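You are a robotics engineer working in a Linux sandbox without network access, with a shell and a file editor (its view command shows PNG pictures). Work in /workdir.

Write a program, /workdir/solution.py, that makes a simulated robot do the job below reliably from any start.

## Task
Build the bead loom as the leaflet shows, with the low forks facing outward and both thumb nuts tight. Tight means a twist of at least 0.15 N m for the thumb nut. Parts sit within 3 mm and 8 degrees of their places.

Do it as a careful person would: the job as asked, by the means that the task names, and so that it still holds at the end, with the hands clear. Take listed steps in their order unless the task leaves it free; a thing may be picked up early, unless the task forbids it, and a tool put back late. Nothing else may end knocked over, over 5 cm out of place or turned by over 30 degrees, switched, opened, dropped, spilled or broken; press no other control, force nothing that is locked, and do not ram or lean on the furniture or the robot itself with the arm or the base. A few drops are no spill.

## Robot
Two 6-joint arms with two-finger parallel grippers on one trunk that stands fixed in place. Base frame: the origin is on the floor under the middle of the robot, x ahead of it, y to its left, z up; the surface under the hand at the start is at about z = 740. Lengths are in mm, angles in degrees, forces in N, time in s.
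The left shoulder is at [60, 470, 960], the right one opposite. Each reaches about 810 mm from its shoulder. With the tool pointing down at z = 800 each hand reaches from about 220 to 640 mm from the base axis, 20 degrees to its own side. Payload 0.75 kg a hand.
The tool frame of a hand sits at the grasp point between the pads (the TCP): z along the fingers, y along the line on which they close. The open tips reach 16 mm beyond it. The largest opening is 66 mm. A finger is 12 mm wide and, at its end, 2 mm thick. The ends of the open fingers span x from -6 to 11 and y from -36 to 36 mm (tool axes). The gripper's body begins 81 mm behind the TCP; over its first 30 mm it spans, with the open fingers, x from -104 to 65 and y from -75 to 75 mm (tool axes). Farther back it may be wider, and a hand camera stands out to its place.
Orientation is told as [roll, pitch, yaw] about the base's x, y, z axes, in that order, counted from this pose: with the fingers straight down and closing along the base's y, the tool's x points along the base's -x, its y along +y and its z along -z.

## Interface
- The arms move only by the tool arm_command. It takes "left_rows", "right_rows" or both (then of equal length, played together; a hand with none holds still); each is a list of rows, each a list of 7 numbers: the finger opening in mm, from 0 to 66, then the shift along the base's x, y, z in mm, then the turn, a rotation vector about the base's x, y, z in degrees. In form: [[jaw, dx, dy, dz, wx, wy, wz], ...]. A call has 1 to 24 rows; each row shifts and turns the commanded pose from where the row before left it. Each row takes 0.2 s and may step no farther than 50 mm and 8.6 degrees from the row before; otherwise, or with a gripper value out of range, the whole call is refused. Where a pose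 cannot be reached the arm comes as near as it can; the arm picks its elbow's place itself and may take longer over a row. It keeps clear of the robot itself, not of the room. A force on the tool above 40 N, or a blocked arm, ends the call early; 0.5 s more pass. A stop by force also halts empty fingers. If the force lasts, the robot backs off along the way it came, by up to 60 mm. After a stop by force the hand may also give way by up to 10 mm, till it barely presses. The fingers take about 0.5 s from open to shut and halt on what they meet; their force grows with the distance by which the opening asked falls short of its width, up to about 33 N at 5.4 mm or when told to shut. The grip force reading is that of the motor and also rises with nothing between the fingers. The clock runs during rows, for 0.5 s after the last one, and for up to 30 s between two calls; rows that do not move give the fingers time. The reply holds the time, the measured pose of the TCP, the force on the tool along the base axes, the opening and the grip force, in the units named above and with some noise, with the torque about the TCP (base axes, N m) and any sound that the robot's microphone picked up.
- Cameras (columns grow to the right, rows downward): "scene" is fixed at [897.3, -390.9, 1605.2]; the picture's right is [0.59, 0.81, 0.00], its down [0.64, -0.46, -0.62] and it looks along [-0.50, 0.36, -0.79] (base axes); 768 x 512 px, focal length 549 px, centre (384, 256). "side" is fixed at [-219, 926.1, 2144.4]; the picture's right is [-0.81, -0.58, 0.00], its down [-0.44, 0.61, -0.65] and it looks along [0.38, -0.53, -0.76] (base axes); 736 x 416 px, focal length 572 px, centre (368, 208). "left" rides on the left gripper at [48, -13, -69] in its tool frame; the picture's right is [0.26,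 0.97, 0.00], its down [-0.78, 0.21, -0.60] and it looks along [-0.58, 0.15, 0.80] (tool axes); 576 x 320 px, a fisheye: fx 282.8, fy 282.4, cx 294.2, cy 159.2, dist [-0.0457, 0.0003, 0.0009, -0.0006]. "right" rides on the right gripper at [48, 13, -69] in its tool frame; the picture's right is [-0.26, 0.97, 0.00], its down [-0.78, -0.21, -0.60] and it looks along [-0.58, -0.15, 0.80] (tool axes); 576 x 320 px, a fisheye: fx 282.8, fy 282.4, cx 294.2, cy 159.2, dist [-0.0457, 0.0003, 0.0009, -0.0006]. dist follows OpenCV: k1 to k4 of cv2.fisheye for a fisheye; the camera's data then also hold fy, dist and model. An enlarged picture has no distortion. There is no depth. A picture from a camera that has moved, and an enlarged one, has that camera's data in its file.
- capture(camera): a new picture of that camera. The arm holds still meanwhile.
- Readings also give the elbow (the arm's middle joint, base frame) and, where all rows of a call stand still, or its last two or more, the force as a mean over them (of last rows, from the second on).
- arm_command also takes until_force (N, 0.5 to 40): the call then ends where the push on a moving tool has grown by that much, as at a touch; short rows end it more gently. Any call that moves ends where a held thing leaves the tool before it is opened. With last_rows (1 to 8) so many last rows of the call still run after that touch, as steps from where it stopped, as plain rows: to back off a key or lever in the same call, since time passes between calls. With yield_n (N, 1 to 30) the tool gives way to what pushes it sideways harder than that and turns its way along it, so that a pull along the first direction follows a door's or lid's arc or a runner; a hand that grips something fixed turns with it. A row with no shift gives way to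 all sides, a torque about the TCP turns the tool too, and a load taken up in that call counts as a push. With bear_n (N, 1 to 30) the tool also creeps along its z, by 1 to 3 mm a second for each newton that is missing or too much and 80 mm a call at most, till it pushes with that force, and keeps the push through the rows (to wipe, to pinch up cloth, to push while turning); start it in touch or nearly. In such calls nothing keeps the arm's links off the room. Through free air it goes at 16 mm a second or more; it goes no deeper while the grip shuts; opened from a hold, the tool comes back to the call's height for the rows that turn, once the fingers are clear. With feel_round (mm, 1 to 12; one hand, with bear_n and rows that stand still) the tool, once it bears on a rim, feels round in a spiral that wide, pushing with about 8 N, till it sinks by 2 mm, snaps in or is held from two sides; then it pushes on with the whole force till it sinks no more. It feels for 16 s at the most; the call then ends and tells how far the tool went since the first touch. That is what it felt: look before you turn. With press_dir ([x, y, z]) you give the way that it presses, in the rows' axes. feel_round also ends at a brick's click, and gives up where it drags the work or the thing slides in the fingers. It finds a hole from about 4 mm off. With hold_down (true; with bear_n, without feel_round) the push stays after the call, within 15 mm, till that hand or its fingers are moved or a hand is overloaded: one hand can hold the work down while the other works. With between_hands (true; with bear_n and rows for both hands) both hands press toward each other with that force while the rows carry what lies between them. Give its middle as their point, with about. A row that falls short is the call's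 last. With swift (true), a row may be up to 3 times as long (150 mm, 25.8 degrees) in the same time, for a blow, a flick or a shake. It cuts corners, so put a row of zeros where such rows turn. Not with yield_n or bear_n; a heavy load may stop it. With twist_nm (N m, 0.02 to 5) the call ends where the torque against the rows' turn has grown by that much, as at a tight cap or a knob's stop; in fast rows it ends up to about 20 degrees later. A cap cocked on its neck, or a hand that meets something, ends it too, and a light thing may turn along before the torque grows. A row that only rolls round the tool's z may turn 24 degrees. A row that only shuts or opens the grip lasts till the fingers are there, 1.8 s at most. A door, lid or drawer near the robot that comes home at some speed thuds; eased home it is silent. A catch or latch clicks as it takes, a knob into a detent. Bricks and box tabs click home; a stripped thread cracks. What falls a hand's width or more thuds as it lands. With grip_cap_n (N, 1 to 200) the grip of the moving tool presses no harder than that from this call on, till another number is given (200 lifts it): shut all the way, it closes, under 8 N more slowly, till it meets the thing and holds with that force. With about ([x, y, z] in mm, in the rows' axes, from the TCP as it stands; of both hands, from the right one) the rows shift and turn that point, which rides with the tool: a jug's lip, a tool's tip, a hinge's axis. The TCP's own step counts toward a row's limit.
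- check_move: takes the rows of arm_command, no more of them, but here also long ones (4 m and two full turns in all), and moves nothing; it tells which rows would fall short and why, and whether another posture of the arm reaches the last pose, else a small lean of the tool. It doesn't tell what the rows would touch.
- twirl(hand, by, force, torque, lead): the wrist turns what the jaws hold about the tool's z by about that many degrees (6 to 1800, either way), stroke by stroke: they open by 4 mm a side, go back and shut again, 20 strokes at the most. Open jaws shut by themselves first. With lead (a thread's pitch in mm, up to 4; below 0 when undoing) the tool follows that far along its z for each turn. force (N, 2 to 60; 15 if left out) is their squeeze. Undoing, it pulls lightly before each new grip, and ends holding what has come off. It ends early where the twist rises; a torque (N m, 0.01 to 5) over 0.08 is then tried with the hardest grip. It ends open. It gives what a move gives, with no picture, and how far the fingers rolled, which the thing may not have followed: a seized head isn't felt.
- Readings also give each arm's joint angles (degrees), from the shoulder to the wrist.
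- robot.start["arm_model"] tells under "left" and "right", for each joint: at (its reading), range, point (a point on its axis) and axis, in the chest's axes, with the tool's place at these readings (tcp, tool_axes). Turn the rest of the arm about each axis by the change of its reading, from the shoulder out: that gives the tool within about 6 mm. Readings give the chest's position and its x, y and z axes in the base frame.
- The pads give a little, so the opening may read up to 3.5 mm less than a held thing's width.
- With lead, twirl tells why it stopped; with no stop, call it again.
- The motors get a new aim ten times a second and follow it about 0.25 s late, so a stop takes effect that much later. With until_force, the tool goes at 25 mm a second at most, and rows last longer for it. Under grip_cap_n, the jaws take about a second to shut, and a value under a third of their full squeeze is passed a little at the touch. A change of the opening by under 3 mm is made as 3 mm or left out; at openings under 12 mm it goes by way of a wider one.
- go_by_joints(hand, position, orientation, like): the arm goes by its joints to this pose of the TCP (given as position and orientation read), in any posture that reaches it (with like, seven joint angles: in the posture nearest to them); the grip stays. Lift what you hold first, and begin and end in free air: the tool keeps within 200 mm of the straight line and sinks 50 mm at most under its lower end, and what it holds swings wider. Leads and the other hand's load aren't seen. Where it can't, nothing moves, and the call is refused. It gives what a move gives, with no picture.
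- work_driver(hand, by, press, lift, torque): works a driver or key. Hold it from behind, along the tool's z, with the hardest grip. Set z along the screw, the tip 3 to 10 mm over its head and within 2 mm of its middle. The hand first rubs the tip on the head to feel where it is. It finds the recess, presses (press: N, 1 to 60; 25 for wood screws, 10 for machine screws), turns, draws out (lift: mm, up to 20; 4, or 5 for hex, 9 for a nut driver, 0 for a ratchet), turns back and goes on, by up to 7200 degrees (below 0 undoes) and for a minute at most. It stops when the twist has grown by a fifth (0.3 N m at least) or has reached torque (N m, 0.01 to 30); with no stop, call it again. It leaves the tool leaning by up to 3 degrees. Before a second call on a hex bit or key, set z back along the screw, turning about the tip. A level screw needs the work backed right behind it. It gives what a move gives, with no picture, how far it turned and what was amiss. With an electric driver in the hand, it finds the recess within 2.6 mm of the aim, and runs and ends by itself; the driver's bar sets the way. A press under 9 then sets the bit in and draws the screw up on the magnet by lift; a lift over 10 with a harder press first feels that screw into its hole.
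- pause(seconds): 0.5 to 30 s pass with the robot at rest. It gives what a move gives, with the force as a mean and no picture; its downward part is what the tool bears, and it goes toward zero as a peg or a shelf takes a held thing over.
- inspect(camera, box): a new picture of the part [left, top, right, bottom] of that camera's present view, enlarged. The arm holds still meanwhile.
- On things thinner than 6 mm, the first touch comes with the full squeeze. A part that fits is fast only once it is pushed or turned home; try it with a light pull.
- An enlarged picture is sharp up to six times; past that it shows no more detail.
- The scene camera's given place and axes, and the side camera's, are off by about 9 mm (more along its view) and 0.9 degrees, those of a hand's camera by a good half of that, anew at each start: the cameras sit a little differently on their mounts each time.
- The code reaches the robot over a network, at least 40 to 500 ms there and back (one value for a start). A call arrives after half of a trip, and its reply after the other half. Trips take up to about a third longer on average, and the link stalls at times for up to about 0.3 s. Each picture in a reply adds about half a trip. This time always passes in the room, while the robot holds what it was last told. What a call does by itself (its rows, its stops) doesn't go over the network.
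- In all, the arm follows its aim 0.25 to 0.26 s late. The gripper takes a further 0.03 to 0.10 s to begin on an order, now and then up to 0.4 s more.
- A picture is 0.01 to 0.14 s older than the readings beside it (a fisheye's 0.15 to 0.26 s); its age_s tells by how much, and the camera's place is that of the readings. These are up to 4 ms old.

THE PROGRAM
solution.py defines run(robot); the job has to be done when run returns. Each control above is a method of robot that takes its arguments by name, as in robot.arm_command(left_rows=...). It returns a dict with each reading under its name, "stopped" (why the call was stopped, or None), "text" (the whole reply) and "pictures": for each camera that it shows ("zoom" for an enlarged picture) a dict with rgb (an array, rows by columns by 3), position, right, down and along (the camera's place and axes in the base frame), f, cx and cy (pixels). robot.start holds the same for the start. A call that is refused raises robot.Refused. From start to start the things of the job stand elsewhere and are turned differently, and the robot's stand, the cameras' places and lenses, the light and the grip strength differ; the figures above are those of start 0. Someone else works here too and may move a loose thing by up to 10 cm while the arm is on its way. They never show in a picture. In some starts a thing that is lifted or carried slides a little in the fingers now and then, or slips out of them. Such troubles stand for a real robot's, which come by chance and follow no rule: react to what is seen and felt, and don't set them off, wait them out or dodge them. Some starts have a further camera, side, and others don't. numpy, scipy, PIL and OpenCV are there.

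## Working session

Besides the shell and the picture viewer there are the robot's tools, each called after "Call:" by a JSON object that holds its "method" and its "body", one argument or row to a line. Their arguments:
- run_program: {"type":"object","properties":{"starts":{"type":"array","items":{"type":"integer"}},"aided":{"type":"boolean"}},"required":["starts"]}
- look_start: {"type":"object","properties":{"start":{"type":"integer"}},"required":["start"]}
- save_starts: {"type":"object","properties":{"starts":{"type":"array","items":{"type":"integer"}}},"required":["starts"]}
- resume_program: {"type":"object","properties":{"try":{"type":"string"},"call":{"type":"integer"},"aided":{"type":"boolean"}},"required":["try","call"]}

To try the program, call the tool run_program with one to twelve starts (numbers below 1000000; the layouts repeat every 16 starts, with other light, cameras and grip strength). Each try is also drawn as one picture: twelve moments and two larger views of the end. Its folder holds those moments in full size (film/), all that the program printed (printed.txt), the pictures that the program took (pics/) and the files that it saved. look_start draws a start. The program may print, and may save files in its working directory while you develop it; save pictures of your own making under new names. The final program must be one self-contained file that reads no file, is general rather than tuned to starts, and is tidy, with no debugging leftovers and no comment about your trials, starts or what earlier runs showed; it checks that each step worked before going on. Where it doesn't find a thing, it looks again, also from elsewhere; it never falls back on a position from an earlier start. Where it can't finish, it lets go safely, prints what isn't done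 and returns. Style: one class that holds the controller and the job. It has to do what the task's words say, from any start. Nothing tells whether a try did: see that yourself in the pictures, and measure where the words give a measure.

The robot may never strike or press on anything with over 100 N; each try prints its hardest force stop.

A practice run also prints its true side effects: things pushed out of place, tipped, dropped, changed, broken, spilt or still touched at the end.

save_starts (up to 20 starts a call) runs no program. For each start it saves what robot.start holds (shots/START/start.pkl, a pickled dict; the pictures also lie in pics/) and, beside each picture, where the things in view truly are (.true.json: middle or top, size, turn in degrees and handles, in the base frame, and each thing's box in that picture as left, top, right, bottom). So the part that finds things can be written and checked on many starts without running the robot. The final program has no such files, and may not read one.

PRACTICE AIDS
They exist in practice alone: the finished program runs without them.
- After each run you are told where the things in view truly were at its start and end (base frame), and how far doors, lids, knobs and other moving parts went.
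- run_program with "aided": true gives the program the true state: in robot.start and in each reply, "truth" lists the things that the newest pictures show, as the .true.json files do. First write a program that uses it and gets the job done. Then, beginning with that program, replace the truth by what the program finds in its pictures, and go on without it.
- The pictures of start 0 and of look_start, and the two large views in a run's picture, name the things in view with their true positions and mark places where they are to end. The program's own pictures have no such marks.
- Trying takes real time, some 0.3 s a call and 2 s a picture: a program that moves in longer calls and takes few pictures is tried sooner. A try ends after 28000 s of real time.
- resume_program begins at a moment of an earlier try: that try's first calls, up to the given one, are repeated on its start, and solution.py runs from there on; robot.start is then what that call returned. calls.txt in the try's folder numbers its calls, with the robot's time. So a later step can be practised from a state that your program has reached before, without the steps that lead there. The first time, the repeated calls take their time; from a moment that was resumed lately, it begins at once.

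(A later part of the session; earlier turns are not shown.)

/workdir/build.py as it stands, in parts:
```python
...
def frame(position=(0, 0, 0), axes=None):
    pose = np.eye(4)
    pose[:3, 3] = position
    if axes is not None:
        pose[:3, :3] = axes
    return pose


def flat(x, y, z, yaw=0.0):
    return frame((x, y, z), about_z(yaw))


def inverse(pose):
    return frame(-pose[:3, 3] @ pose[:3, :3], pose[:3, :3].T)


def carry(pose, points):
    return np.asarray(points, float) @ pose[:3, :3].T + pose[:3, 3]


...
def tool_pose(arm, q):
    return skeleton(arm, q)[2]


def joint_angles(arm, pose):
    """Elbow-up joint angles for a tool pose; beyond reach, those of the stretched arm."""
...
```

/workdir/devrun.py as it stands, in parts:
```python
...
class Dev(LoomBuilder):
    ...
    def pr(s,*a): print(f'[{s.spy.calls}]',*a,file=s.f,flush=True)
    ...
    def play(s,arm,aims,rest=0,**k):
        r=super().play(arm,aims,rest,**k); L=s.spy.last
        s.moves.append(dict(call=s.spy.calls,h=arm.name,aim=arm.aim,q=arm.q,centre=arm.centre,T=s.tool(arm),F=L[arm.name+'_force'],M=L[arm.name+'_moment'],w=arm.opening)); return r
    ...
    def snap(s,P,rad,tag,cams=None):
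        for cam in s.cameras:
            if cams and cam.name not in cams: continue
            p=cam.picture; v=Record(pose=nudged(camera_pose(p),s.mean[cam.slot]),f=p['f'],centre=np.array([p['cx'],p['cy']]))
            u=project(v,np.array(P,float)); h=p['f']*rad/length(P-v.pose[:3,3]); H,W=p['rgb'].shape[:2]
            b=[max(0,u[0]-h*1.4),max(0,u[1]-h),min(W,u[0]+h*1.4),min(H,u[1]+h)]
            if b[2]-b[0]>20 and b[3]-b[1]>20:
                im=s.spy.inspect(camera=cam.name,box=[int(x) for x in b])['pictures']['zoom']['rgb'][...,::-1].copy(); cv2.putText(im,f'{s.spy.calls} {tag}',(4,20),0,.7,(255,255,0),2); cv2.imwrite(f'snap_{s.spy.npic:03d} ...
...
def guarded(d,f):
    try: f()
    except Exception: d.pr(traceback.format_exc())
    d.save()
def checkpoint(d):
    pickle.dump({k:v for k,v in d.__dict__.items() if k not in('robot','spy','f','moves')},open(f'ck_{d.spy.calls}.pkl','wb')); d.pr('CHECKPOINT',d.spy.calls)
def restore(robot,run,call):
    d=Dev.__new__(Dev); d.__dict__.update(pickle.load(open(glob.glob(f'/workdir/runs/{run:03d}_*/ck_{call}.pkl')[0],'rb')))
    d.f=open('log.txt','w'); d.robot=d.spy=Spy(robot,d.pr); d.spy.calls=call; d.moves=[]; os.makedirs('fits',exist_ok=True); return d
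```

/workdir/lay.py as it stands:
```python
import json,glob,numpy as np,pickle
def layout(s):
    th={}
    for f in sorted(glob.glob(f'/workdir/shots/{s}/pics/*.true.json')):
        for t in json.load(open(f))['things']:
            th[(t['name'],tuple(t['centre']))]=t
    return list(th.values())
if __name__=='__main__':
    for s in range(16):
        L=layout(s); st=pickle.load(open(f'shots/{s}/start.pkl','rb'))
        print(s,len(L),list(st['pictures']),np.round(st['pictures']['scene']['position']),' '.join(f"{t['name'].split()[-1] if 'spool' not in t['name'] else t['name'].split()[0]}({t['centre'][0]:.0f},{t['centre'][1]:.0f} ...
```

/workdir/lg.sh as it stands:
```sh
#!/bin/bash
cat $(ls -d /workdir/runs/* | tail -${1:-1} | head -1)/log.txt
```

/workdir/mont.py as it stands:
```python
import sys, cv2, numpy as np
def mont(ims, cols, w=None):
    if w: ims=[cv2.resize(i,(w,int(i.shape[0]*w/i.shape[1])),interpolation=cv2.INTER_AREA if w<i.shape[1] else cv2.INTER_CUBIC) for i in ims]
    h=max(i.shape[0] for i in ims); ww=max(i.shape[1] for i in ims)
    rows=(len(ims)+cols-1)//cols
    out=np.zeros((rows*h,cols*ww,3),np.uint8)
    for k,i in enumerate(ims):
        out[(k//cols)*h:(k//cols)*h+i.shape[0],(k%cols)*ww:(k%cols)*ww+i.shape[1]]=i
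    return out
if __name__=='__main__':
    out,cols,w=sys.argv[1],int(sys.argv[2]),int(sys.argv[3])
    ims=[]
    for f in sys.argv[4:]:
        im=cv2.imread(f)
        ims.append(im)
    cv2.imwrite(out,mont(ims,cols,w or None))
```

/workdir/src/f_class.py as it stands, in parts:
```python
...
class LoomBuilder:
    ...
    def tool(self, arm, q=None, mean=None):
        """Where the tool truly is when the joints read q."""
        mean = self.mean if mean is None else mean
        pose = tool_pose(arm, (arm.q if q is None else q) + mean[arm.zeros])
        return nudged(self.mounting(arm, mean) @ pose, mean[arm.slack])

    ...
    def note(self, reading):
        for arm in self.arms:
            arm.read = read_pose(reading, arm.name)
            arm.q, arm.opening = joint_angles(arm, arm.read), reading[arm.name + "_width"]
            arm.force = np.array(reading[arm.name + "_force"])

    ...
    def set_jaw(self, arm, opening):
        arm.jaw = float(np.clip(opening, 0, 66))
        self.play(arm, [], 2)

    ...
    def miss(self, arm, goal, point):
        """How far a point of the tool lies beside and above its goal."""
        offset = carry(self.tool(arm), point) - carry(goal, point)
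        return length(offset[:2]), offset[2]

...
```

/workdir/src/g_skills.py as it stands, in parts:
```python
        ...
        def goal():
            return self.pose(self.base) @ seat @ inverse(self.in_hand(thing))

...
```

View /workdir/v/a.jpg

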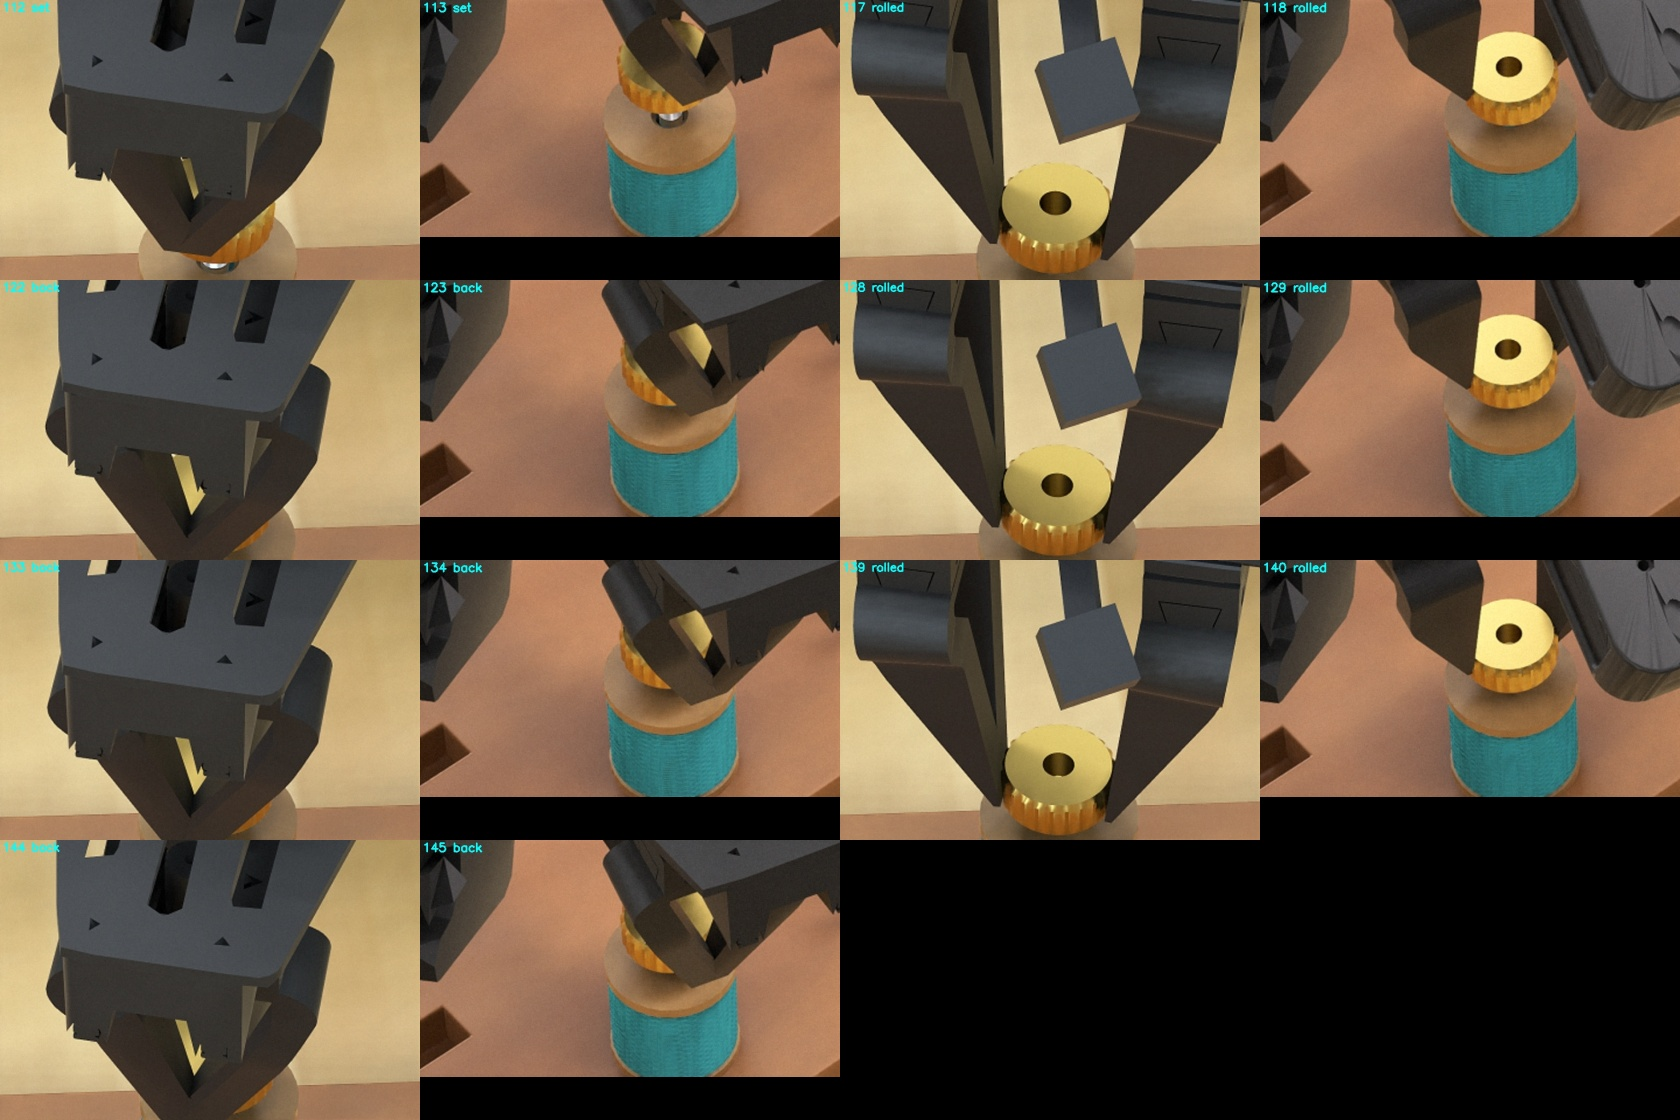

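```bash
cd /workdir; cat > solution.py <<'E'
import sys; sys.path.insert(0,'/workdir')
from devrun import *
def run(robot):
    d=restore(robot,15,146)
    def job():
        a=d.arms[0]; goal,q=pickle.load(open('/workdir/runs/015_start9/goal.pkl','rb')); P=carry(goal,q)
        def st(tag):
            L=d.spy.last; d.pr(tag,np.round(d.miss(a,goal,q),2),'q6',round(a.q[5],1),'F',a.force,'M',L['left_moment'],'lag',a.aim-a.q,'w',a.opening,L['left_grip_force'],L['t'])
        def roll(by,step=24,**k):
            n=int(abs(by)/step+.999); ax=tool_pose(a,a.aim)[:3,2]*by/n
            r=d.spy.arm_command(left_rows=[[float(a.jaw),0,0,0,*ax]]*n,**k); d.note(r); a.aim=a.aim+[0,0,0,0,0,by*a.side]
            if r['stopped']: d.pr(r['text']); a.aim[5]=a.q[5]
            return r['stopped']
        for k in range(9):
            s=roll(270,twist_nm=.12,grip_cap_n=12); st('roll')
            if s: break
            d.set_jaw(a,33); st('open'); roll(-270); st('back'); d.set_jaw(a,0); st('shut')
        checkpoint(d); d.snap(P,30,'stop')
        for i in range(3): d.play(a,[],2); st('rest')
        d.set_jaw(a,33); st('open'); roll(-30); st('back'); d.play(a,[],3,grip_cap_n=200); d.set_jaw(a,0); st('shut')
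        for i in range(14):
            roll(1.5); st('step')
            if abs(d.spy.last['left_moment'][2])>.42: break
        for i in range(3): d.play(a,[],2); st('rest')
        d.set_jaw(a,36); st('open'); d.snap(P,30,'end')
    guarded(d,job)
E
python3 -c "import solution"
```

```text
(no output)
```

Call:
{"method": "resume_program", "body": {
  "try": "015_start9",
  "call": 146,
  "aided": true
}}

```text
start 9: the program ran to its end; ended at 272 s after 50 calls; force stops 0; side effects: none; picture: runs/016_start9/film.png
truly, at the start (base frame, mm): loom base middle [401.0, -8.0, 773.0], turned -92.0 degrees; loom upright middle [493.0, 377.0, 790.0], turned -91.0 degrees; loom upright middle [421.0, 378.0, 790.0], turned -91.0 degrees; loom upright middle [491.0, 281.0, 790.0], turned -91.0 degrees; loom upright middle [419.0, 282.0, 790.0], turned -91.0 degrees; warp roller middle [489.0, -250.0, 761.0], turned -108.0 degrees; spring bar middle [473.0, -298.0, 759.0], turned -108.0 degrees; warp roller middle [458.0, -345.0, 761.0], turned -108.0 degrees; spring bar middle [442.0, -393.0, 759.0], turned -108.0 degrees; teal thread spool middle [301.0, 212.0, 758.0], turned 159.0 degrees; red thread spool middle [556.0, -170.0, 758.0], turned -88.0 degrees; bead cup middle [274.0, -282.0, 754.0], turned -170.0 degrees; thumb nut middle [293.0, 323.0, 746.0], turned 46.0 degrees; thumb nut middle [266.0, -465.0, 746.0], turned -118.0 degrees; parts block middle [456.0, 333.0, 749.0], turned -91.0 degrees; bar cradle middle [465.0, -322.0, 751.0], turned -108.0 degrees
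truly, at the end (base frame, mm): loom base middle [406.0, -15.0, 773.0], turned -92.0 degrees; loom upright middle [493.0, 377.0, 790.0], turned -91.0 degrees; loom upright middle [421.0, 378.0, 790.0], turned -91.0 degrees; loom upright middle [491.0, 281.0, 790.0], turned -91.0 degrees; loom upright middle [419.0, 282.0, 790.0], turned -91.0 degrees; warp roller middle [489.0, -250.0, 761.0], turned -108.0 degrees; spring bar middle [473.0, -298.0, 759.0], turned -108.0 degrees; warp roller middle [458.0, -345.0, 761.0], turned -108.0 degrees; spring bar middle [442.0, -393.0, 759.0], turned -108.0 degrees; teal thread spool middle [346.0, 56.0, 778.0], turned 142.0 degrees; red thread spool middle [556.0, -170.0, 758.0], turned -88.0 degrees; bead cup middle [274.0, -282.0, 754.0], turned -170.0 degrees; thumb nut middle [346.0, 55.0, 802.0], turned 61.0 degrees; thumb nut middle [266.0, -465.0, 746.0], turned -118.0 degrees; parts block middle [456.0, 333.0, 749.0], turned -91.0 degrees; bar cradle middle [465.0, -322.0, 751.0], turned -108.0 degrees
```

```bash
cd /workdir; ./lg.sh | grep -v " fit" | head -n -18 | cut -c1-200; R=$(ls -d runs/* | tail -1); python3 mont.py v/a.jpg 4 420 $R/snap*
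```

```text
[147] roll [ 1.01 -5.7 ] q6 -139.7 F [-1.2  1.8 -0.5] M [-0.18, 0.04, 0.12] lag [-0.2  -0.87 -0.44 -0.06 -0.07 -0.49] w 22.7 13.0 184.7
[148] open [ 0.98 -5.8 ] q6 -140.0 F [-0.2  1.4  1.1] M [-0.06, 0.03, 0.04] lag [-0.21 -0.89 -0.44  0.2  -0.05 -0.22] w 32.7 0.1 186.1
[149] back [ 0.26 -5.76] q6 129.1 F [ 0.8 -1.1  0.8] M [0.06, 0.09, -0.06] lag [-0.17 -0.9  -0.4   0.08 -0.01  0.66] w 32.7 0.3 189.3
[150] shut [ 0.8  -5.76] q6 129.6 F [ 3.2 -6.3  3.6] M [0.16, 0.16, 0.06] lag [-0.14 -0.83 -0.52  0.06 -0.02  0.19] w 22.7 12.6 191.2
[151] roll [ 1.44 -5.99] q6 -139.7 F [ 0.4 -1.8  0.6] M [0.01, 0.08, 0.14] lag [-0.17 -0.87 -0.49 -0.13 -0.1  -0.52] w 22.7 12.1 196.4
[152] open [ 1.21 -6.05] q6 -140.2 F [-0.8  0.5  0.3] M [0.03, 0.03, 0.13] lag [-0.13 -0.86 -0.53  0.06  0.03  0.01] w 32.7 0.0 197.8
[153] back [ 1.37 -6.05] q6 128.8 F [-0.9  0.8  0.3] M [0.03, -0.01, -0.14] lag [-0.11 -0.89 -0.48 -0.03 -0.2   0.96] w 32.7 0.2 201.1
[154] shut [ 0.7  -6.22] q6 129.7 F [-4.1  7.3 -1. ] M [-0.17, -0.15, 0.04] lag [-0.15 -0.89 -0.51 -0.03  0.07  0.11] w 22.7 12.5 202.9
[155] roll [ 0.91 -6.39] q6 -140.1 F [-2.5  4.1 -0.3] M [-0.14, -0.09, 0.1] lag [-0.11 -0.96 -0.43 -0.1  -0.02 -0.08] w 22.7 12.0 206.3
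[156] open [ 1.55 -6.27] q6 -140.4 F [-3.   4.8 -0.2] M [-0.1, 0.01, 0.01] lag [-0.09 -0.96 -0.4   0.08 -0.12  0.16] w 32.7 0.1 207.8
[157] back [ 0.65 -6.37] q6 128.6 F [ 0.5  0.4 -0.4] M [-0.05, -0.07, -0.12] lag [-0.1  -0.98 -0.37  0.05 -0.1   1.13] w 32.7 0.0 211.0
[158] shut [ 0.88 -6.45] q6 129.6 F [-1.5  2.5  0.6] M [-0.12, -0.02, -0.01] lag [-0.09 -0.95 -0.46 -0.01 -0.06  0.17] w 22.7 12.3 213.6
[159] roll [ 1.21 -6.79] q6 -139.9 F [-0.4  1.2  0.2] M [-0.11, -0.07, 0.07] lag [-0.14 -0.96 -0.51 -0.11  0.03 -0.32] w 22.7 12.2 219.2
[160] open [ 1.26 -6.68] q6 -140.1 F [-0.4 -0.2 -0.7] M [-0.11, -0.03, 0.06] lag [-0.15 -0.98 -0.45  0.14 -0.02 -0.15] w 32.7 0.0 220.7
[161] back [ 0.4  -6.74] q6 129.0 F [ 1.  -3.4 -0.6] M [0.02, 0.06, -0.08] lag [-0.15 -1.01 -0.4   0.02  0.04  0.79] w 32.7 0.1 223.9
[162] shut [ 1.1  -6.73] q6 129.5 F [ 0.7 -0.6  0.3] M [0.12, 0.12, -0.01] lag [-0.02 -1.01 -0.4  -0.08 -0.12  0.26] w 22.7 12.0 225.7
[163] roll [ 1.98 -7.01] q6 -139.6 F [-0.6  0.8  1.2] M [-0.08, -0.08, 0.07] lag [-0.13 -0.97 -0.54 -0.1  -0.11 -0.59] w 22.7 12.2 230.2
[164] open [ 1.52 -6.8 ] q6 -140.0 F [-1.  -0.1 -1.2] M [-0.12, 0.01, 0.13] lag [-0.17 -1.04 -0.36  0.15 -0.2  -0.25] w 32.7 0.1 231.4
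[165] back [ 1.05 -6.77] q6 129.0 F [-1.4  1.5 -0.6] M [-0.08, -0.01, -0.12] lag [-0.19 -1.   -0.42  0.04 -0.09  0.74] w 32.7 0.0 234.6
[166] shut [ 0.56 -6.74] q6 129.6 F [-3.9  5.8  0.8] M [-0.11, 0.0, -0.11] lag [-0.14 -1.04 -0.35 -0.01 -0.07  0.21] w 22.7 12.3 236.5
[167]   !! arm_command stopped in row 9 (left hand): the held thing left the tool; the commanded pose is now the measured one ['stopped in row 9 (left hand): the held thing left the tool; the commande
[167] t: 241.0
left_position: [353.7, 68.2, 817.5]
left_orientation: [1.1, 9.1, -128.2]
left_force: [3.2, 1.0, -0.5]
left_moment: [-0.07, -0.07, 0.13]
left_width: 0.0
left_grip_force: 20.0
left_joint angles: [57.4, 39.7, 0.0, 77.8, -10.0, 64.8, -66.5]
left_elbow: [188.0, 270.1, 1153.2]
right_position: [285.8, -492.9, 983.5]
right_orientation: [0.3, -0.5, -0.2]
right_force: [-1.0, -0.7, -0.5]
right_moment: [-0.02, 0.01, -0.02]
right_width: 65.9
right_grip_force: 0.1
right_joint angles: [-6.1, -23.4, 0.0, 128.0, 0.4, 75.0, -6.0]
right_elbow: [-4.0, -462.9, 1259.0]
left joints allow a turn about the tool's z of: [100.0, -240.0]
chest position: [-0.0, -0.0, 960.0]
chest axes: [[1.0, 0.0, -0.0001], [0.0, 1.0, 0.0], [0.0001, 0.0, 1.0]]
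stopped in row 9 (left hand): the held thing left the tool; the commanded pose is now the measured one
[167] roll [12.8  -7.04] q6 -66.5 F [ 3.2  1.  -0.5] M [-0.07, -0.07, 0.13] lag [ 1.1  -0.98 -0.53  0.5   0.09  0.  ] w 0.0 20.0 241.0
[167] CHECKPOINT 167
[170] rest [13.29 -7.02] q6 -66.6 F [0.6 0.2 0. ] M [-0.08, 0.03, -0.1] lag [ 1.07 -0.98 -0.52  0.71  0.04  0.08] w 0.0 19.1 243.2
[171] rest [13.29 -7.02] q6 -66.6 F [ 0.7 -0.6 -0.7] M [-0.07, 0.05, -0.07] lag [ 1.07 -0.98 -0.52  0.71  0.04  0.08] w 0.0 19.2 244.5
[172] rest [13.29 -7.02] q6 -66.6 F [ 0.3  0.2 -0.7] M [-0.05, 0.01, -0.07] lag [ 1.07 -0.98 -0.52  0.71  0.04  0.08] w 0.0 19.4 245.7
[173] open [12.72 -7.07] q6 -66.6 F [-1.2  2.2  0. ] M [-0.11, 0.0, 0.0] lag [ 1.06 -1.01 -0.48  0.57 -0.03  0.14] w 32.9 0.0 247.2
[174] back [12.56 -7.  ] q6 -37.0 F [-2.2  3.2  0.9] M [0.1, 0.02, -0.12] lag [ 1.04 -0.98 -0.53  0.6  -0.13  0.49] w 32.9 0.0 248.4
[176] shut [10.03 -6.96] q6 -36.8 F [-5.7  6.5  2.1] M [0.05, -0.09, -0.11] lag [ 0.87 -0.99 -0.5   0.14 -0.5   0.32] w 0.0 19.5 251.2
[177] step [10.1  -6.98] q6 -37.6 F [-2.4  2.1  1.6] M [0.09, 0.14, 0.12] lag [ 0.87 -1.01 -0.46  0.16 -0.54 -0.39] w 0.0 19.3 252.2
[178] step [10.85 -6.96] q6 -39.1 F [-2.9  3.9  1.6] M [0.06, 0.0, 0.12] lag [ 0.88 -0.99 -0.49  0.4  -0.44 -0.38] w 0.0 19.7 253.4
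[179] step [11.63 -7.03] q6 -40.3 F [-5.5  6.6  1. ] M [0.0, 0.03, 0.12] lag [ 0.89 -0.99 -0.52  0.62 -0.37 -0.67] w 0.0 19.8 254.4
[180] step [11.15 -7.11] q6 -42.4 F [-1.4  2.7  0.4] M [0.1, -0.01, 0.06] lag [ 0.97 -1.02 -0.47  0.33 -0.28 -0.1 ] w 0.0 19.0 255.4
[181] step [11.98 -6.81] q6 -43.5 F [-0.2  0.7  0.2] M [0.05, 0.09, 0.18] lag [ 0.96 -0.98 -0.48  0.62 -0.2  -0.53] w 0.0 19.4 256.5
[182] step [11.92 -6.77] q6 -45.2 F [-2.   2.7  0.6] M [-0.03, -0.09, 0.07] lag [ 1.   -0.99 -0.45  0.48 -0.31 -0.24] w 0.0 19.6 257.5
[183] step [12.22 -6.8 ] q6 -46.7 F [-4.4  6.9 -0.6] M [-0.07, -0.09, 0.03] lag [ 1.   -1.05 -0.35  0.49 -0.61 -0.24] w 0.0 19.4 258.6
[184] step [11.51 -6.64] q6 -48.0 F [ 0.9 -2.6  2. ] M [0.07, 0.1, 0.15] lag [ 0.98 -1.03 -0.34  0.47 -0.09 -0.48] w 0.0 19.8 259.6
[185] step [11.67 -6.64] q6 -49.5 F [ 0.1 -0.9  0.2] M [0.1, 0.02, 0.1] lag [ 0.99 -1.   -0.41  0.49 -0.05 -0.5 ] w 0.0 20.0 260.6
[186] step [11.73 -6.63] q6 -51.2 F [-1.7  2.3  0.9] M [0.04, -0.04, 0.11] lag [ 1.01 -1.03 -0.35  0.45 -0.11 -0.27] w 0.0 19.7 261.7
[187] step [11.82 -6.64] q6 -52.6 F [-3.4  3.3  1.1] M [0.09, 0.03, 0.09] lag [ 1.01 -1.02 -0.37  0.47 -0.1  -0.4 ] w 0.0 19.5 262.7
[188] step [12.02 -6.75] q6 -54.4 F [-2.6  3.5  1.2] M [-0.03, -0.08, 0.07] lag [ 1.02 -1.04 -0.36  0.52 -0.04 -0.13] w 0.0 19.9 263.7
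[189] step [12.07 -6.75] q6 -55.9 F [-2.   3.9  0.5] M [-0.08, -0.07, 0.06] lag [ 1.03 -1.07 -0.3   0.5  -0.14 -0.12] w 0.0 19.3 264.8
[190] step [12.15 -6.63] q6 -57.3 F [-2.8  3.2  0.5] M [-0.05, -0.07, 0.07] lag [ 1.06 -1.04 -0.33  0.45 -0.09 -0.19] w 0.0 19.6 265.8
[191] rest [12.15 -6.73] q6 -57.3 F [-2.1  4.   0.9] M [-0.08, -0.09, 0.12] lag [ 1.06 -1.05 -0.33  0.45 -0.08 -0.19] w 0.0 19.2 267.0
[192] rest [12.15 -6.73] q6 -57.3 F [-3.1  2.8  0.2] M [-0.07, -0.12, 0.05] lag [ 1.06 -1.05 -0.33  0.45 -0.08 -0.19] w 0.0 20.0 268.3
[193] rest [12.51 -6.93] q6 -57.3 F [-2.3  1.7  1.1] M [-0.04, -0.09, 0.03] lag [ 1.09 -1.04 -0.39  0.46 -0.02 -0.17] w 0.0 19.9 269.5
[194] open [13.13 -6.91] q6 -57.3 F [0.1 0.1 1.6] M [0.06, 0.07, 0.02] lag [ 1.09 -1.07 -0.34  0.65 -0.14 -0.14] w 35.9 0.1 271.1
```

View /workdir/v/a.jpg

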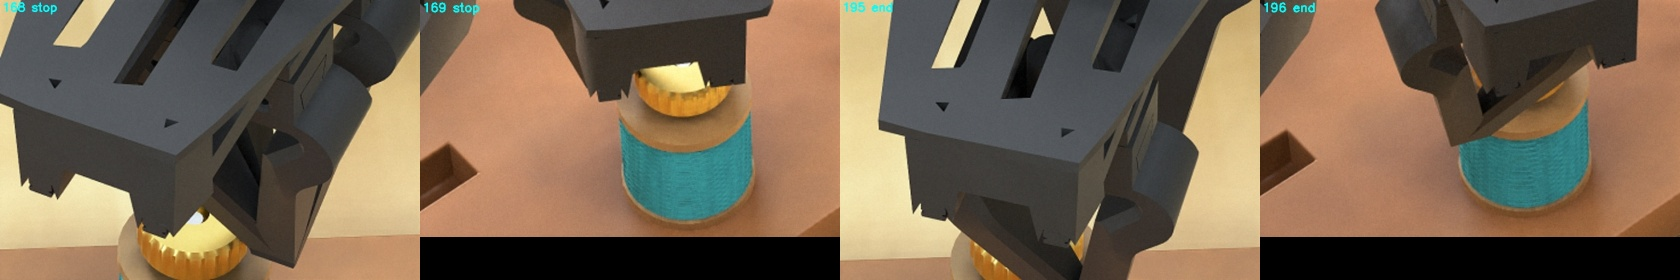

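```bash
cd /workdir; cat > solution.py <<'E'
import sys; sys.path.insert(0,'/workdir')
from devrun import *
def run(robot):
    d=restore(robot,15,146); d.spy.calls=165
    def job():
        a=d.arms[0]; goal,q=pickle.load(open('/workdir/runs/015_start9/goal.pkl','rb')); P=carry(goal,q); d.note(robot.start)
        def st(tag):
            L=d.spy.last; d.pr(tag,np.round(d.miss(a,goal,q),2),'off',carry(inverse(d.tool(a)),P)[:2].round(1),'q6',round(a.q[5],1),'F',a.force,'M',L['left_moment'][2],'lag',a.aim-a.q,'w',a.opening,L['left_grip_force'])
        def roll(by,**k):
            T=tool_pose(a,a.aim); c=frame((2.5,0,0)); d.play(a,[joint_angles(a,T@c@flat(0,0,0,by)@inverse(c))],**k)
        a.jaw=33; T=tool_pose(a,a.aim); d.play(a,[joint_angles(a,T@frame((-2.5,0,0)))],1,grip_cap_n=200); st('moved')
        d.set_jaw(a,0); st('shut')
        for i in range(6): roll(8); st('step')
        for i in range(34):
            roll(4); st('step')
            if a.opening<20: break
        for i in range(3): d.play(a,[],2); st('rest')
        d.set_jaw(a,36); st('open'); d.snap(P,30,'end')
    guarded(d,job)
E
python3 -c "import solution"
```

```text
(no output)
```

Call:
{"method": "resume_program", "body": {
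  "try": "016_start9",
  "call": 165,
  "aided": true
}}

```text
start 9: the program ran to its end; ended at 287 s after 48 calls; force stops 0; side effects: none; picture: runs/017_start9/film.png
truly, at the start (base frame, mm): loom base middle [401.0, -8.0, 773.0], turned -92.0 degrees; loom upright middle [493.0, 377.0, 790.0], turned -91.0 degrees; loom upright middle [421.0, 378.0, 790.0], turned -91.0 degrees; loom upright middle [491.0, 281.0, 790.0], turned -91.0 degrees; loom upright middle [419.0, 282.0, 790.0], turned -91.0 degrees; warp roller middle [489.0, -250.0, 761.0], turned -108.0 degrees; spring bar middle [473.0, -298.0, 759.0], turned -108.0 degrees; warp roller middle [458.0, -345.0, 761.0], turned -108.0 degrees; spring bar middle [442.0, -393.0, 759.0], turned -108.0 degrees; teal thread spool middle [301.0, 212.0, 758.0], turned 159.0 degrees; red thread spool middle [556.0, -170.0, 758.0], turned -88.0 degrees; bead cup middle [274.0, -282.0, 754.0], turned -170.0 degrees; thumb nut middle [293.0, 323.0, 746.0], turned 46.0 degrees; thumb nut middle [266.0, -465.0, 746.0], turned -118.0 degrees; parts block middle [456.0, 333.0, 749.0], turned -91.0 degrees; bar cradle middle [465.0, -322.0, 751.0], turned -108.0 degrees
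truly, at the end (base frame, mm): loom base middle [400.0, -6.0, 773.0], turned -92.0 degrees; loom upright middle [493.0, 377.0, 790.0], turned -91.0 degrees; loom upright middle [421.0, 378.0, 790.0], turned -91.0 degrees; loom upright middle [491.0, 281.0, 790.0], turned -91.0 degrees; loom upright middle [419.0, 282.0, 790.0], turned -91.0 degrees; warp roller middle [489.0, -250.0, 761.0], turned -108.0 degrees; spring bar middle [473.0, -298.0, 759.0], turned -108.0 degrees; warp roller middle [458.0, -345.0, 761.0], turned -108.0 degrees; spring bar middle [442.0, -393.0, 759.0], turned -108.0 degrees; teal thread spool middle [340.0, 65.0, 778.0], turned 142.0 degrees; red thread spool middle [556.0, -170.0, 758.0], turned -88.0 degrees; bead cup middle [274.0, -282.0, 754.0], turned -170.0 degrees; thumb nut middle [341.0, 64.0, 802.0], turned 52.0 degrees; thumb nut middle [266.0, -465.0, 746.0], turned -118.0 degrees; parts block middle [456.0, 333.0, 749.0], turned -91.0 degrees; bar cradle middle [465.0, -322.0, 751.0], turned -108.0 degrees
```

```bash
cd /workdir; ./lg.sh | grep -v " fit" | head -n -18 | cut -c1-200
```

```text
[166] moved [ 1.61 -7.43] off [ 1.8 -0.6] q6 129.3 F [ 4.1 -7.6 -0.4] M 0.01 lag [-0.2  -1.29 -0.09 -0.07 -0.14  0.28] w 32.7 0.0
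[167] shut [ 1.81 -7.43] off [ 1.9 -0.8] q6 129.4 F [ 3.1 -3.6  0.2] M -0.07 lag [-0.21 -1.25 -0.17 -0.08 -0.12  0.17] w 22.4 24.9
[168] step [ 1.73 -7.47] off [ 1.8 -0.9] q6 122.1 F [ 0.4 -2.2  0.5] M 0.18 lag [-0.26 -1.2  -0.28  0.03 -0.03 -0.5 ] w 22.4 24.9
[169] step [ 1.6  -7.45] off [ 1.6 -1. ] q6 113.6 F [-1.4  1.8  0.7] M 0.1 lag [-0.25 -1.17 -0.33 -0.01 -0.02 -0.07] w 22.4 24.9
[170] step [ 1.59 -7.44] off [ 1.5 -1.1] q6 106.1 F [-2.3  1.  -0.1] M 0.12 lag [-0.24 -1.08 -0.5  -0.03  0.12 -0.55] w 22.4 25.6
[171] step [ 1.51 -7.54] off [ 1.3 -1.2] q6 98.0 F [-2.4  1.9 -0.2] M 0.09 lag [-0.25 -1.03 -0.61 -0.01  0.21 -0.47] w 22.4 25.0
[172] step [ 1.32 -7.43] off [ 1.1 -1.1] q6 89.7 F [-5.3  6.9  0.3] M 0.05 lag [-0.25 -0.98 -0.68 -0.02  0.25 -0.25] w 22.4 24.6
[173] step [ 1.32 -7.5 ] off [ 1.  -1.2] q6 81.9 F [-4.9  8.1  0. ] M 0.07 lag [-0.21 -0.94 -0.76 -0.09  0.29 -0.45] w 22.4 24.7
[174] step [ 1.26 -7.42] off [ 0.9 -1.2] q6 77.9 F [-5.6  7.9 -0.2] M 0.09 lag [-0.21 -1.03 -0.57 -0.09  0.03 -0.46] w 22.4 25.1
[175] step [ 1.14 -7.49] off [ 0.8 -1.1] q6 73.8 F [-3.4  4.1  1.1] M 0.09 lag [-0.18 -1.03 -0.6  -0.17  0.05 -0.31] w 22.4 25.5
[176] step [ 1.02 -7.32] off [ 0.8 -1. ] q6 69.7 F [-1.8  2.8  0. ] M 0.08 lag [-0.2  -1.   -0.61 -0.09  0.07 -0.18] w 22.4 25.0
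[177] step [ 1.04 -7.32] off [ 0.7 -1. ] q6 65.7 F [-4.2  5.9  0.4] M 0.08 lag [-0.19 -0.99 -0.62 -0.08  0.03 -0.19] w 22.4 25.0
[178] step [ 0.93 -7.29] off [ 0.7 -0.9] q6 61.9 F [-2.9  5.5  0.3] M 0.11 lag [-0.17 -0.92 -0.74 -0.14  0.17 -0.45] w 22.4 25.0
[179] step [ 0.89 -7.31] off [ 0.7 -0.9] q6 57.7 F [-4.2  3.8 -1. ] M 0.11 lag [-0.16 -0.97 -0.64 -0.12  0.05 -0.23] w 22.4 24.8
[180] step [ 0.88 -7.28] off [ 0.6 -0.9] q6 53.9 F [-3.2  4.3  0.1] M 0.19 lag [-0.12 -0.94 -0.7  -0.19  0.09 -0.36] w 22.4 25.3
[181] step [ 0.8  -7.27] off [ 0.6 -0.9] q6 49.7 F [-3.   3.  -0.1] M 0.17 lag [-0.11 -0.9  -0.76 -0.2   0.15 -0.22] w 22.4 24.9
[182] step [ 0.73 -7.37] off [ 0.5 -0.8] q6 45.9 F [-2.7  3.8  0.5] M 0.22 lag [-0.1  -0.91 -0.76 -0.19  0.14 -0.4 ] w 22.4 25.1
[183] step [ 0.67 -7.34] off [ 0.4 -0.8] q6 41.8 F [-7.2  7.8 -0.6] M 0.19 lag [-0.07 -0.88 -0.8  -0.28  0.16 -0.29] w 22.4 25.1
[184] step [ 0.6  -7.34] off [ 0.4 -0.7] q6 38.1 F [-4.2  4.4 -0.4] M 0.3 lag [-0.06 -0.87 -0.82 -0.28  0.18 -0.56] w 22.4 24.5
[185] step [ 0.62 -7.3 ] off [ 0.4 -0.7] q6 34.1 F [-7.  10.3 -0.3] M 0.33 lag [ 0.   -0.86 -0.83 -0.37  0.19 -0.52] w 22.4 25.0
[186] step [ 0.97 -7.52] off [ 0.7 -1. ] q6 30.1 F [-1.4  1.3  1.1] M 0.35 lag [ 0.05 -0.92 -0.75 -0.33  0.12 -0.54] w 22.7 25.2
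[187] step [ 1.14 -7.42] off [ 0.8 -1.2] q6 25.9 F [-5.1  7.1  0.2] M 0.36 lag [ 0.09 -0.91 -0.75 -0.33  0.12 -0.27] w 23.0 25.1
[188] step [ 1.3  -7.54] off [ 1.2 -1.1] q6 22.2 F [-0.5 -3.3 -0.2] M 0.32 lag [ 0.07 -0.92 -0.75 -0.22  0.25 -0.61] w 23.0 25.1
[189] step [ 0.97 -7.47] off [ 0.8 -1. ] q6 17.9 F [-5.6  8.6  0. ] M 0.18 lag [ 0.05 -0.98 -0.62 -0.2   0.01 -0.25] w 23.0 25.1
[190] step [ 0.68 -7.48] off [ 0.9 -0.6] q6 14.2 F [-1.4  1.   0.5] M 0.22 lag [ 0.01 -0.98 -0.61 -0.17  0.05 -0.57] w 23.0 24.9
[191] step [ 0.56 -7.36] off [ 0.9 -0.5] q6 9.8 F [-2.7  3.2 -1.1] M 0.14 lag [ 0.02 -1.01 -0.53 -0.21 -0.03 -0.08] w 22.7 24.9
[192] step [ 0.35 -7.37] off [ 0.6 -0.4] q6 5.9 F [-2.5  4.6  0.4] M 0.16 lag [ 0.03 -0.99 -0.56 -0.21 -0.06 -0.24] w 22.4 24.7
[193] step [ 0.26 -7.34] off [ 0.6 -0.4] q6 2.3 F [-5.   7.   0.1] M 0.24 lag [ 0.06 -0.96 -0.6  -0.27 -0.01 -0.54] w 22.4 24.5
[194] step [ 0.8  -7.22] off [ 1.2 -0.4] q6 -1.8 F [-1.6 -0.5  0.4] M 0.32 lag [ 0.08 -1.03 -0.44 -0.29 -0.03 -0.47] w 22.7 24.6
[195] step [ 1.52 -7.15] off [ 1.9 -0. ] q6 -5.7 F [ 0.1 -1.4 -0.2] M 0.29 lag [ 0.09 -1.   -0.48 -0.41  0.2  -0.52] w 23.0 24.8
[196] step [ 1.11 -7.19] off [1.5 0.2] q6 -10.0 F [-1.4  2.6 -0.3] M 0.27 lag [ 0.05 -1.01 -0.47 -0.32  0.08 -0.25] w 23.0 24.9
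[197] step [ 0.29 -7.11] off [0.7 0.1] q6 -14.2 F [-2.8  3.2  0.4] M 0.25 lag [ 0.1  -1.05 -0.37 -0.36 -0.25 -0.02] w 23.0 24.7
[198] step [ 0.71 -7.22] off [1.2 0.1] q6 -17.9 F [ 1.4 -2.4  0. ] M 0.29 lag [ 0.07 -1.02 -0.44 -0.28 -0.03 -0.29] w 22.7 25.0
[199] step [ 1.25 -7.19] off [1.6 0.4] q6 -22.2 F [ 0.6 -1.3  0.9] M 0.13 lag [ 0.05 -1.02 -0.43 -0.33  0.05  0.01] w 22.7 25.3
[200] step [ 1.5  -7.17] off [1.8 0.5] q6 -25.8 F [ 0.5 -2.7  0.3] M 0.25 lag [ 0.05 -1.06 -0.34 -0.39 -0.02 -0.36] w 22.4 25.0
[201] step [ 1.46 -7.17] off [1.7 0.6] q6 -29.5 F [-0.7 -0.8  0.7] M 0.41 lag [ 0.05 -1.06 -0.34 -0.39 -0.04 -0.65] w 22.4 25.0
[202] step [ 1.53 -7.19] off [1.8 0.7] q6 -33.7 F [ 1.6 -2.5  0.1] M 0.32 lag [ 0.04 -1.11 -0.24 -0.36 -0.17 -0.37] w 22.7 25.2
[203] step [ 1.87 -7.14] off [2.1 0.8] q6 -37.8 F [-1.1 -0.4  0.7] M 0.29 lag [ 0.05 -1.06 -0.33 -0.46 -0.03 -0.24] w 23.0 25.0
[204] step [ 2.04 -7.17] off [2.2 0.9] q6 -41.7 F [-0.2  0.4  0.5] M 0.27 lag [ 0.02 -1.13 -0.19 -0.42 -0.18 -0.4 ] w 23.0 24.7
[205] step [ 2.33 -7.22] off [2.5 1. ] q6 -46.0 F [ 0.9 -2.1 -0.5] M 0.24 lag [ 0.04 -1.13 -0.2  -0.52 -0.13 -0.07] w 23.0 24.9
[206] step [ 2.65 -7.17] off [2.8 1.1] q6 -50.0 F [ 0.1  0.8 -0.4] M 0.19 lag [-0.06 -1.08 -0.28 -0.36 -0.03 -0.06] w 22.7 25.2
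[207] step [ 3.22 -7.26] off [3.3 1.3] q6 -53.8 F [ 1.7 -6.1  0.1] M 0.22 lag [-0.1  -1.15 -0.17 -0.41 -0.14 -0.21] w 22.4 24.6
[208] rest [ 3.18 -7.18] off [3.3 1.3] q6 -53.9 F [ 2.4 -4.9 -0.5] M 0.19 lag [-0.12 -1.08 -0.28 -0.34  0.   -0.17] w 22.4 25.1
[209] rest [ 3.17 -7.18] off [3.3 1.3] q6 -53.9 F [ 2.2 -4.5  0.2] M 0.12 lag [-0.12 -1.07 -0.3  -0.33  0.02 -0.07] w 22.4 24.9
[210] rest [ 3.17 -7.18] off [3.3 1.3] q6 -53.9 F [ 2.3 -4.1  0.3] M 0.13 lag [-0.12 -1.07 -0.3  -0.33  0.02 -0.07] w 22.4 25.1
[211] open [ 2.28 -7.18] off [2.6 0.8] q6 -54.0 F [ 1.3 -3.2 -0.3] M 0.17 lag [-0.12 -1.07 -0.3  -0.08  0.02  0.03] w 35.4 0.0
```

```bash
cd /workdir; for r in 013_start9 014_start9 015_start9; do stat -c '%y %n' runs/$r/solution.py runs/$r/log.pkl runs/$r/film.png runs/$r/fits/001.jpg 2>/dev/null; done
```

```text
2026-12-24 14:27:15.298099896 +0000 runs/013_start9/solution.py
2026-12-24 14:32:03.136529205 +0000 runs/013_start9/log.pkl
1970-01-01 00:00:00.000000000 +0000 runs/013_start9/film.png
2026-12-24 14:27:19.896518853 +0000 runs/013_start9/fits/001.jpg
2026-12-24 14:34:32.292806619 +0000 runs/014_start9/solution.py
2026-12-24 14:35:46.284537361 +0000 runs/014_start9/log.pkl
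1970-01-01 00:00:00.000000000 +0000 runs/014_start9/film.png
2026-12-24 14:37:37.525635229 +0000 runs/015_start9/solution.py
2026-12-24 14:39:36.844792167 +0000 runs/015_start9/log.pkl
1970-01-01 00:00:00.000000000 +0000 runs/015_start9/film.png
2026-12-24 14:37:42.233429548 +0000 runs/015_start9/fits/001.jpg
```

```bash
cd /workdir; python3 mont.py v/a.jpg 4 480 $(for s in $(seq 0 15); do echo shots/$s/pics/000_scene.png; done); python3 lay.py | cut -c1-260
```

```text
0 16 ['scene', 'right', 'left', 'side'] [ 897. -391. 1605.] base(461,-3,83) teal(373,280) red(341,-236) cup(348,-462) nut(357,335) nut(310,-163) block(509,336,-61) cradle(518,-298,-90)
1 15 ['scene', 'right', 'left', 'side'] [-196. 1211. 1943.] base(465,56,71) teal(276,166) red(307,-426) cup(365,-366) nut(300,396) nut(303,-209) block(435,376,-113)
2 14 ['scene', 'right', 'left', 'side'] [   59. -1088.  1628.] base(483,-105,44) teal(667,148) red(424,-327) cup(420,-487) nut(616,293) nut(436,-382)
3 16 ['scene', 'right', 'left', 'side'] [-109. -608. 1909.] base(378,-14,94) teal(302,219) red(591,-141) cup(325,-372) nut(396,224) nut(383,-302) cradle(506,-323,-82) block(572,280,-64)
4 16 ['scene', 'right', 'left', 'side'] [ 357.  499. 1645.] base(479,24,-92) teal(624,138) red(464,-243) cup(452,-487) nut(426,374) nut(403,-189) block(615,319,-72) cradle(624,-289,-62)
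5 15 ['scene', 'right', 'left', 'side'] [1071.  193. 1493.] base(514,-53,-104) teal(307,24) red(305,-122) cup(373,-320) nut(295,299) nut(303,-343) block(610,273,-92)
6 16 ['scene', 'right', 'left', 'side'] [  19. -701. 1956.] base(469,-35,18) teal(317,198) red(315,-235) cup(400,-279) nut(381,278) nut(393,-462) block(604,272,-83) cradle(524,-331,-86)
7 15 ['scene', 'right', 'left', 'side'] [ 354. -836. 1416.] base(561,-33,-98) teal(674,333) red(395,-80) cup(346,-368) nut(348,177) nut(565,-515) block(563,257,-83)
8 15 ['scene', 'right', 'left', 'side'] [ 330. -828. 1797.] base(559,45,96) teal(679,341) red(456,-377) cup(383,-206) nut(401,121) nut(383,-45) block(536,367,-94)
9 16 ['scene', 'right', 'left', 'side'] [ 996.  -32. 1564.] base(401,-8,-92) teal(301,212) red(556,-170) cup(274,-282) nut(293,323) nut(266,-465) block(456,333,-91) cradle(465,-322,-108)
10 16 ['scene', 'right', 'left', 'side'] [-329. 1031. 2036.] base(472,45,79) teal(428,432) red(652,-131) cup(315,-306) nut(397,342) nut(303,-15) block(555,346,-107) cradle(488,-260,-109)
11 14 ['scene', 'right', 'left', 'side'] [ -11. -541. 2067.] base(462,-21,-17) teal(369,188) red(382,-419) cup(310,-329) nut(325,336) nut(408,-318)
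12 15 ['scene', 'right', 'left', 'side'] [ 112. -650. 1468.] base(459,-39,174) teal(356,212) red(385,-224) cup(326,-347) nut(619,192) nut(365,-278) block(553,335,-114)
13 16 ['scene', 'right', 'left', 'side'] [  79. -909. 1756.] base(476,48,-92) teal(336,-46) red(637,-65) cup(697,-306) nut(310,85) nut(648,-178) cradle(470,-289,-124) block(578,348,-81)
14 15 ['scene', 'right', 'left', 'side'] [ 840. -544. 1531.] base(541,-8,-92) teal(373,257) red(407,-281) cup(692,-172) nut(467,387) nut(391,-82) block(605,322,-106)
15 16 ['scene', 'right', 'left', 'side'] [ 729. -619. 1383.] base(438,86,-13) teal(273,360) red(326,-333) cup(599,-98) nut(417,501) nut(328,-180) block(536,341,-106) cradle(480,-250,-90)
```

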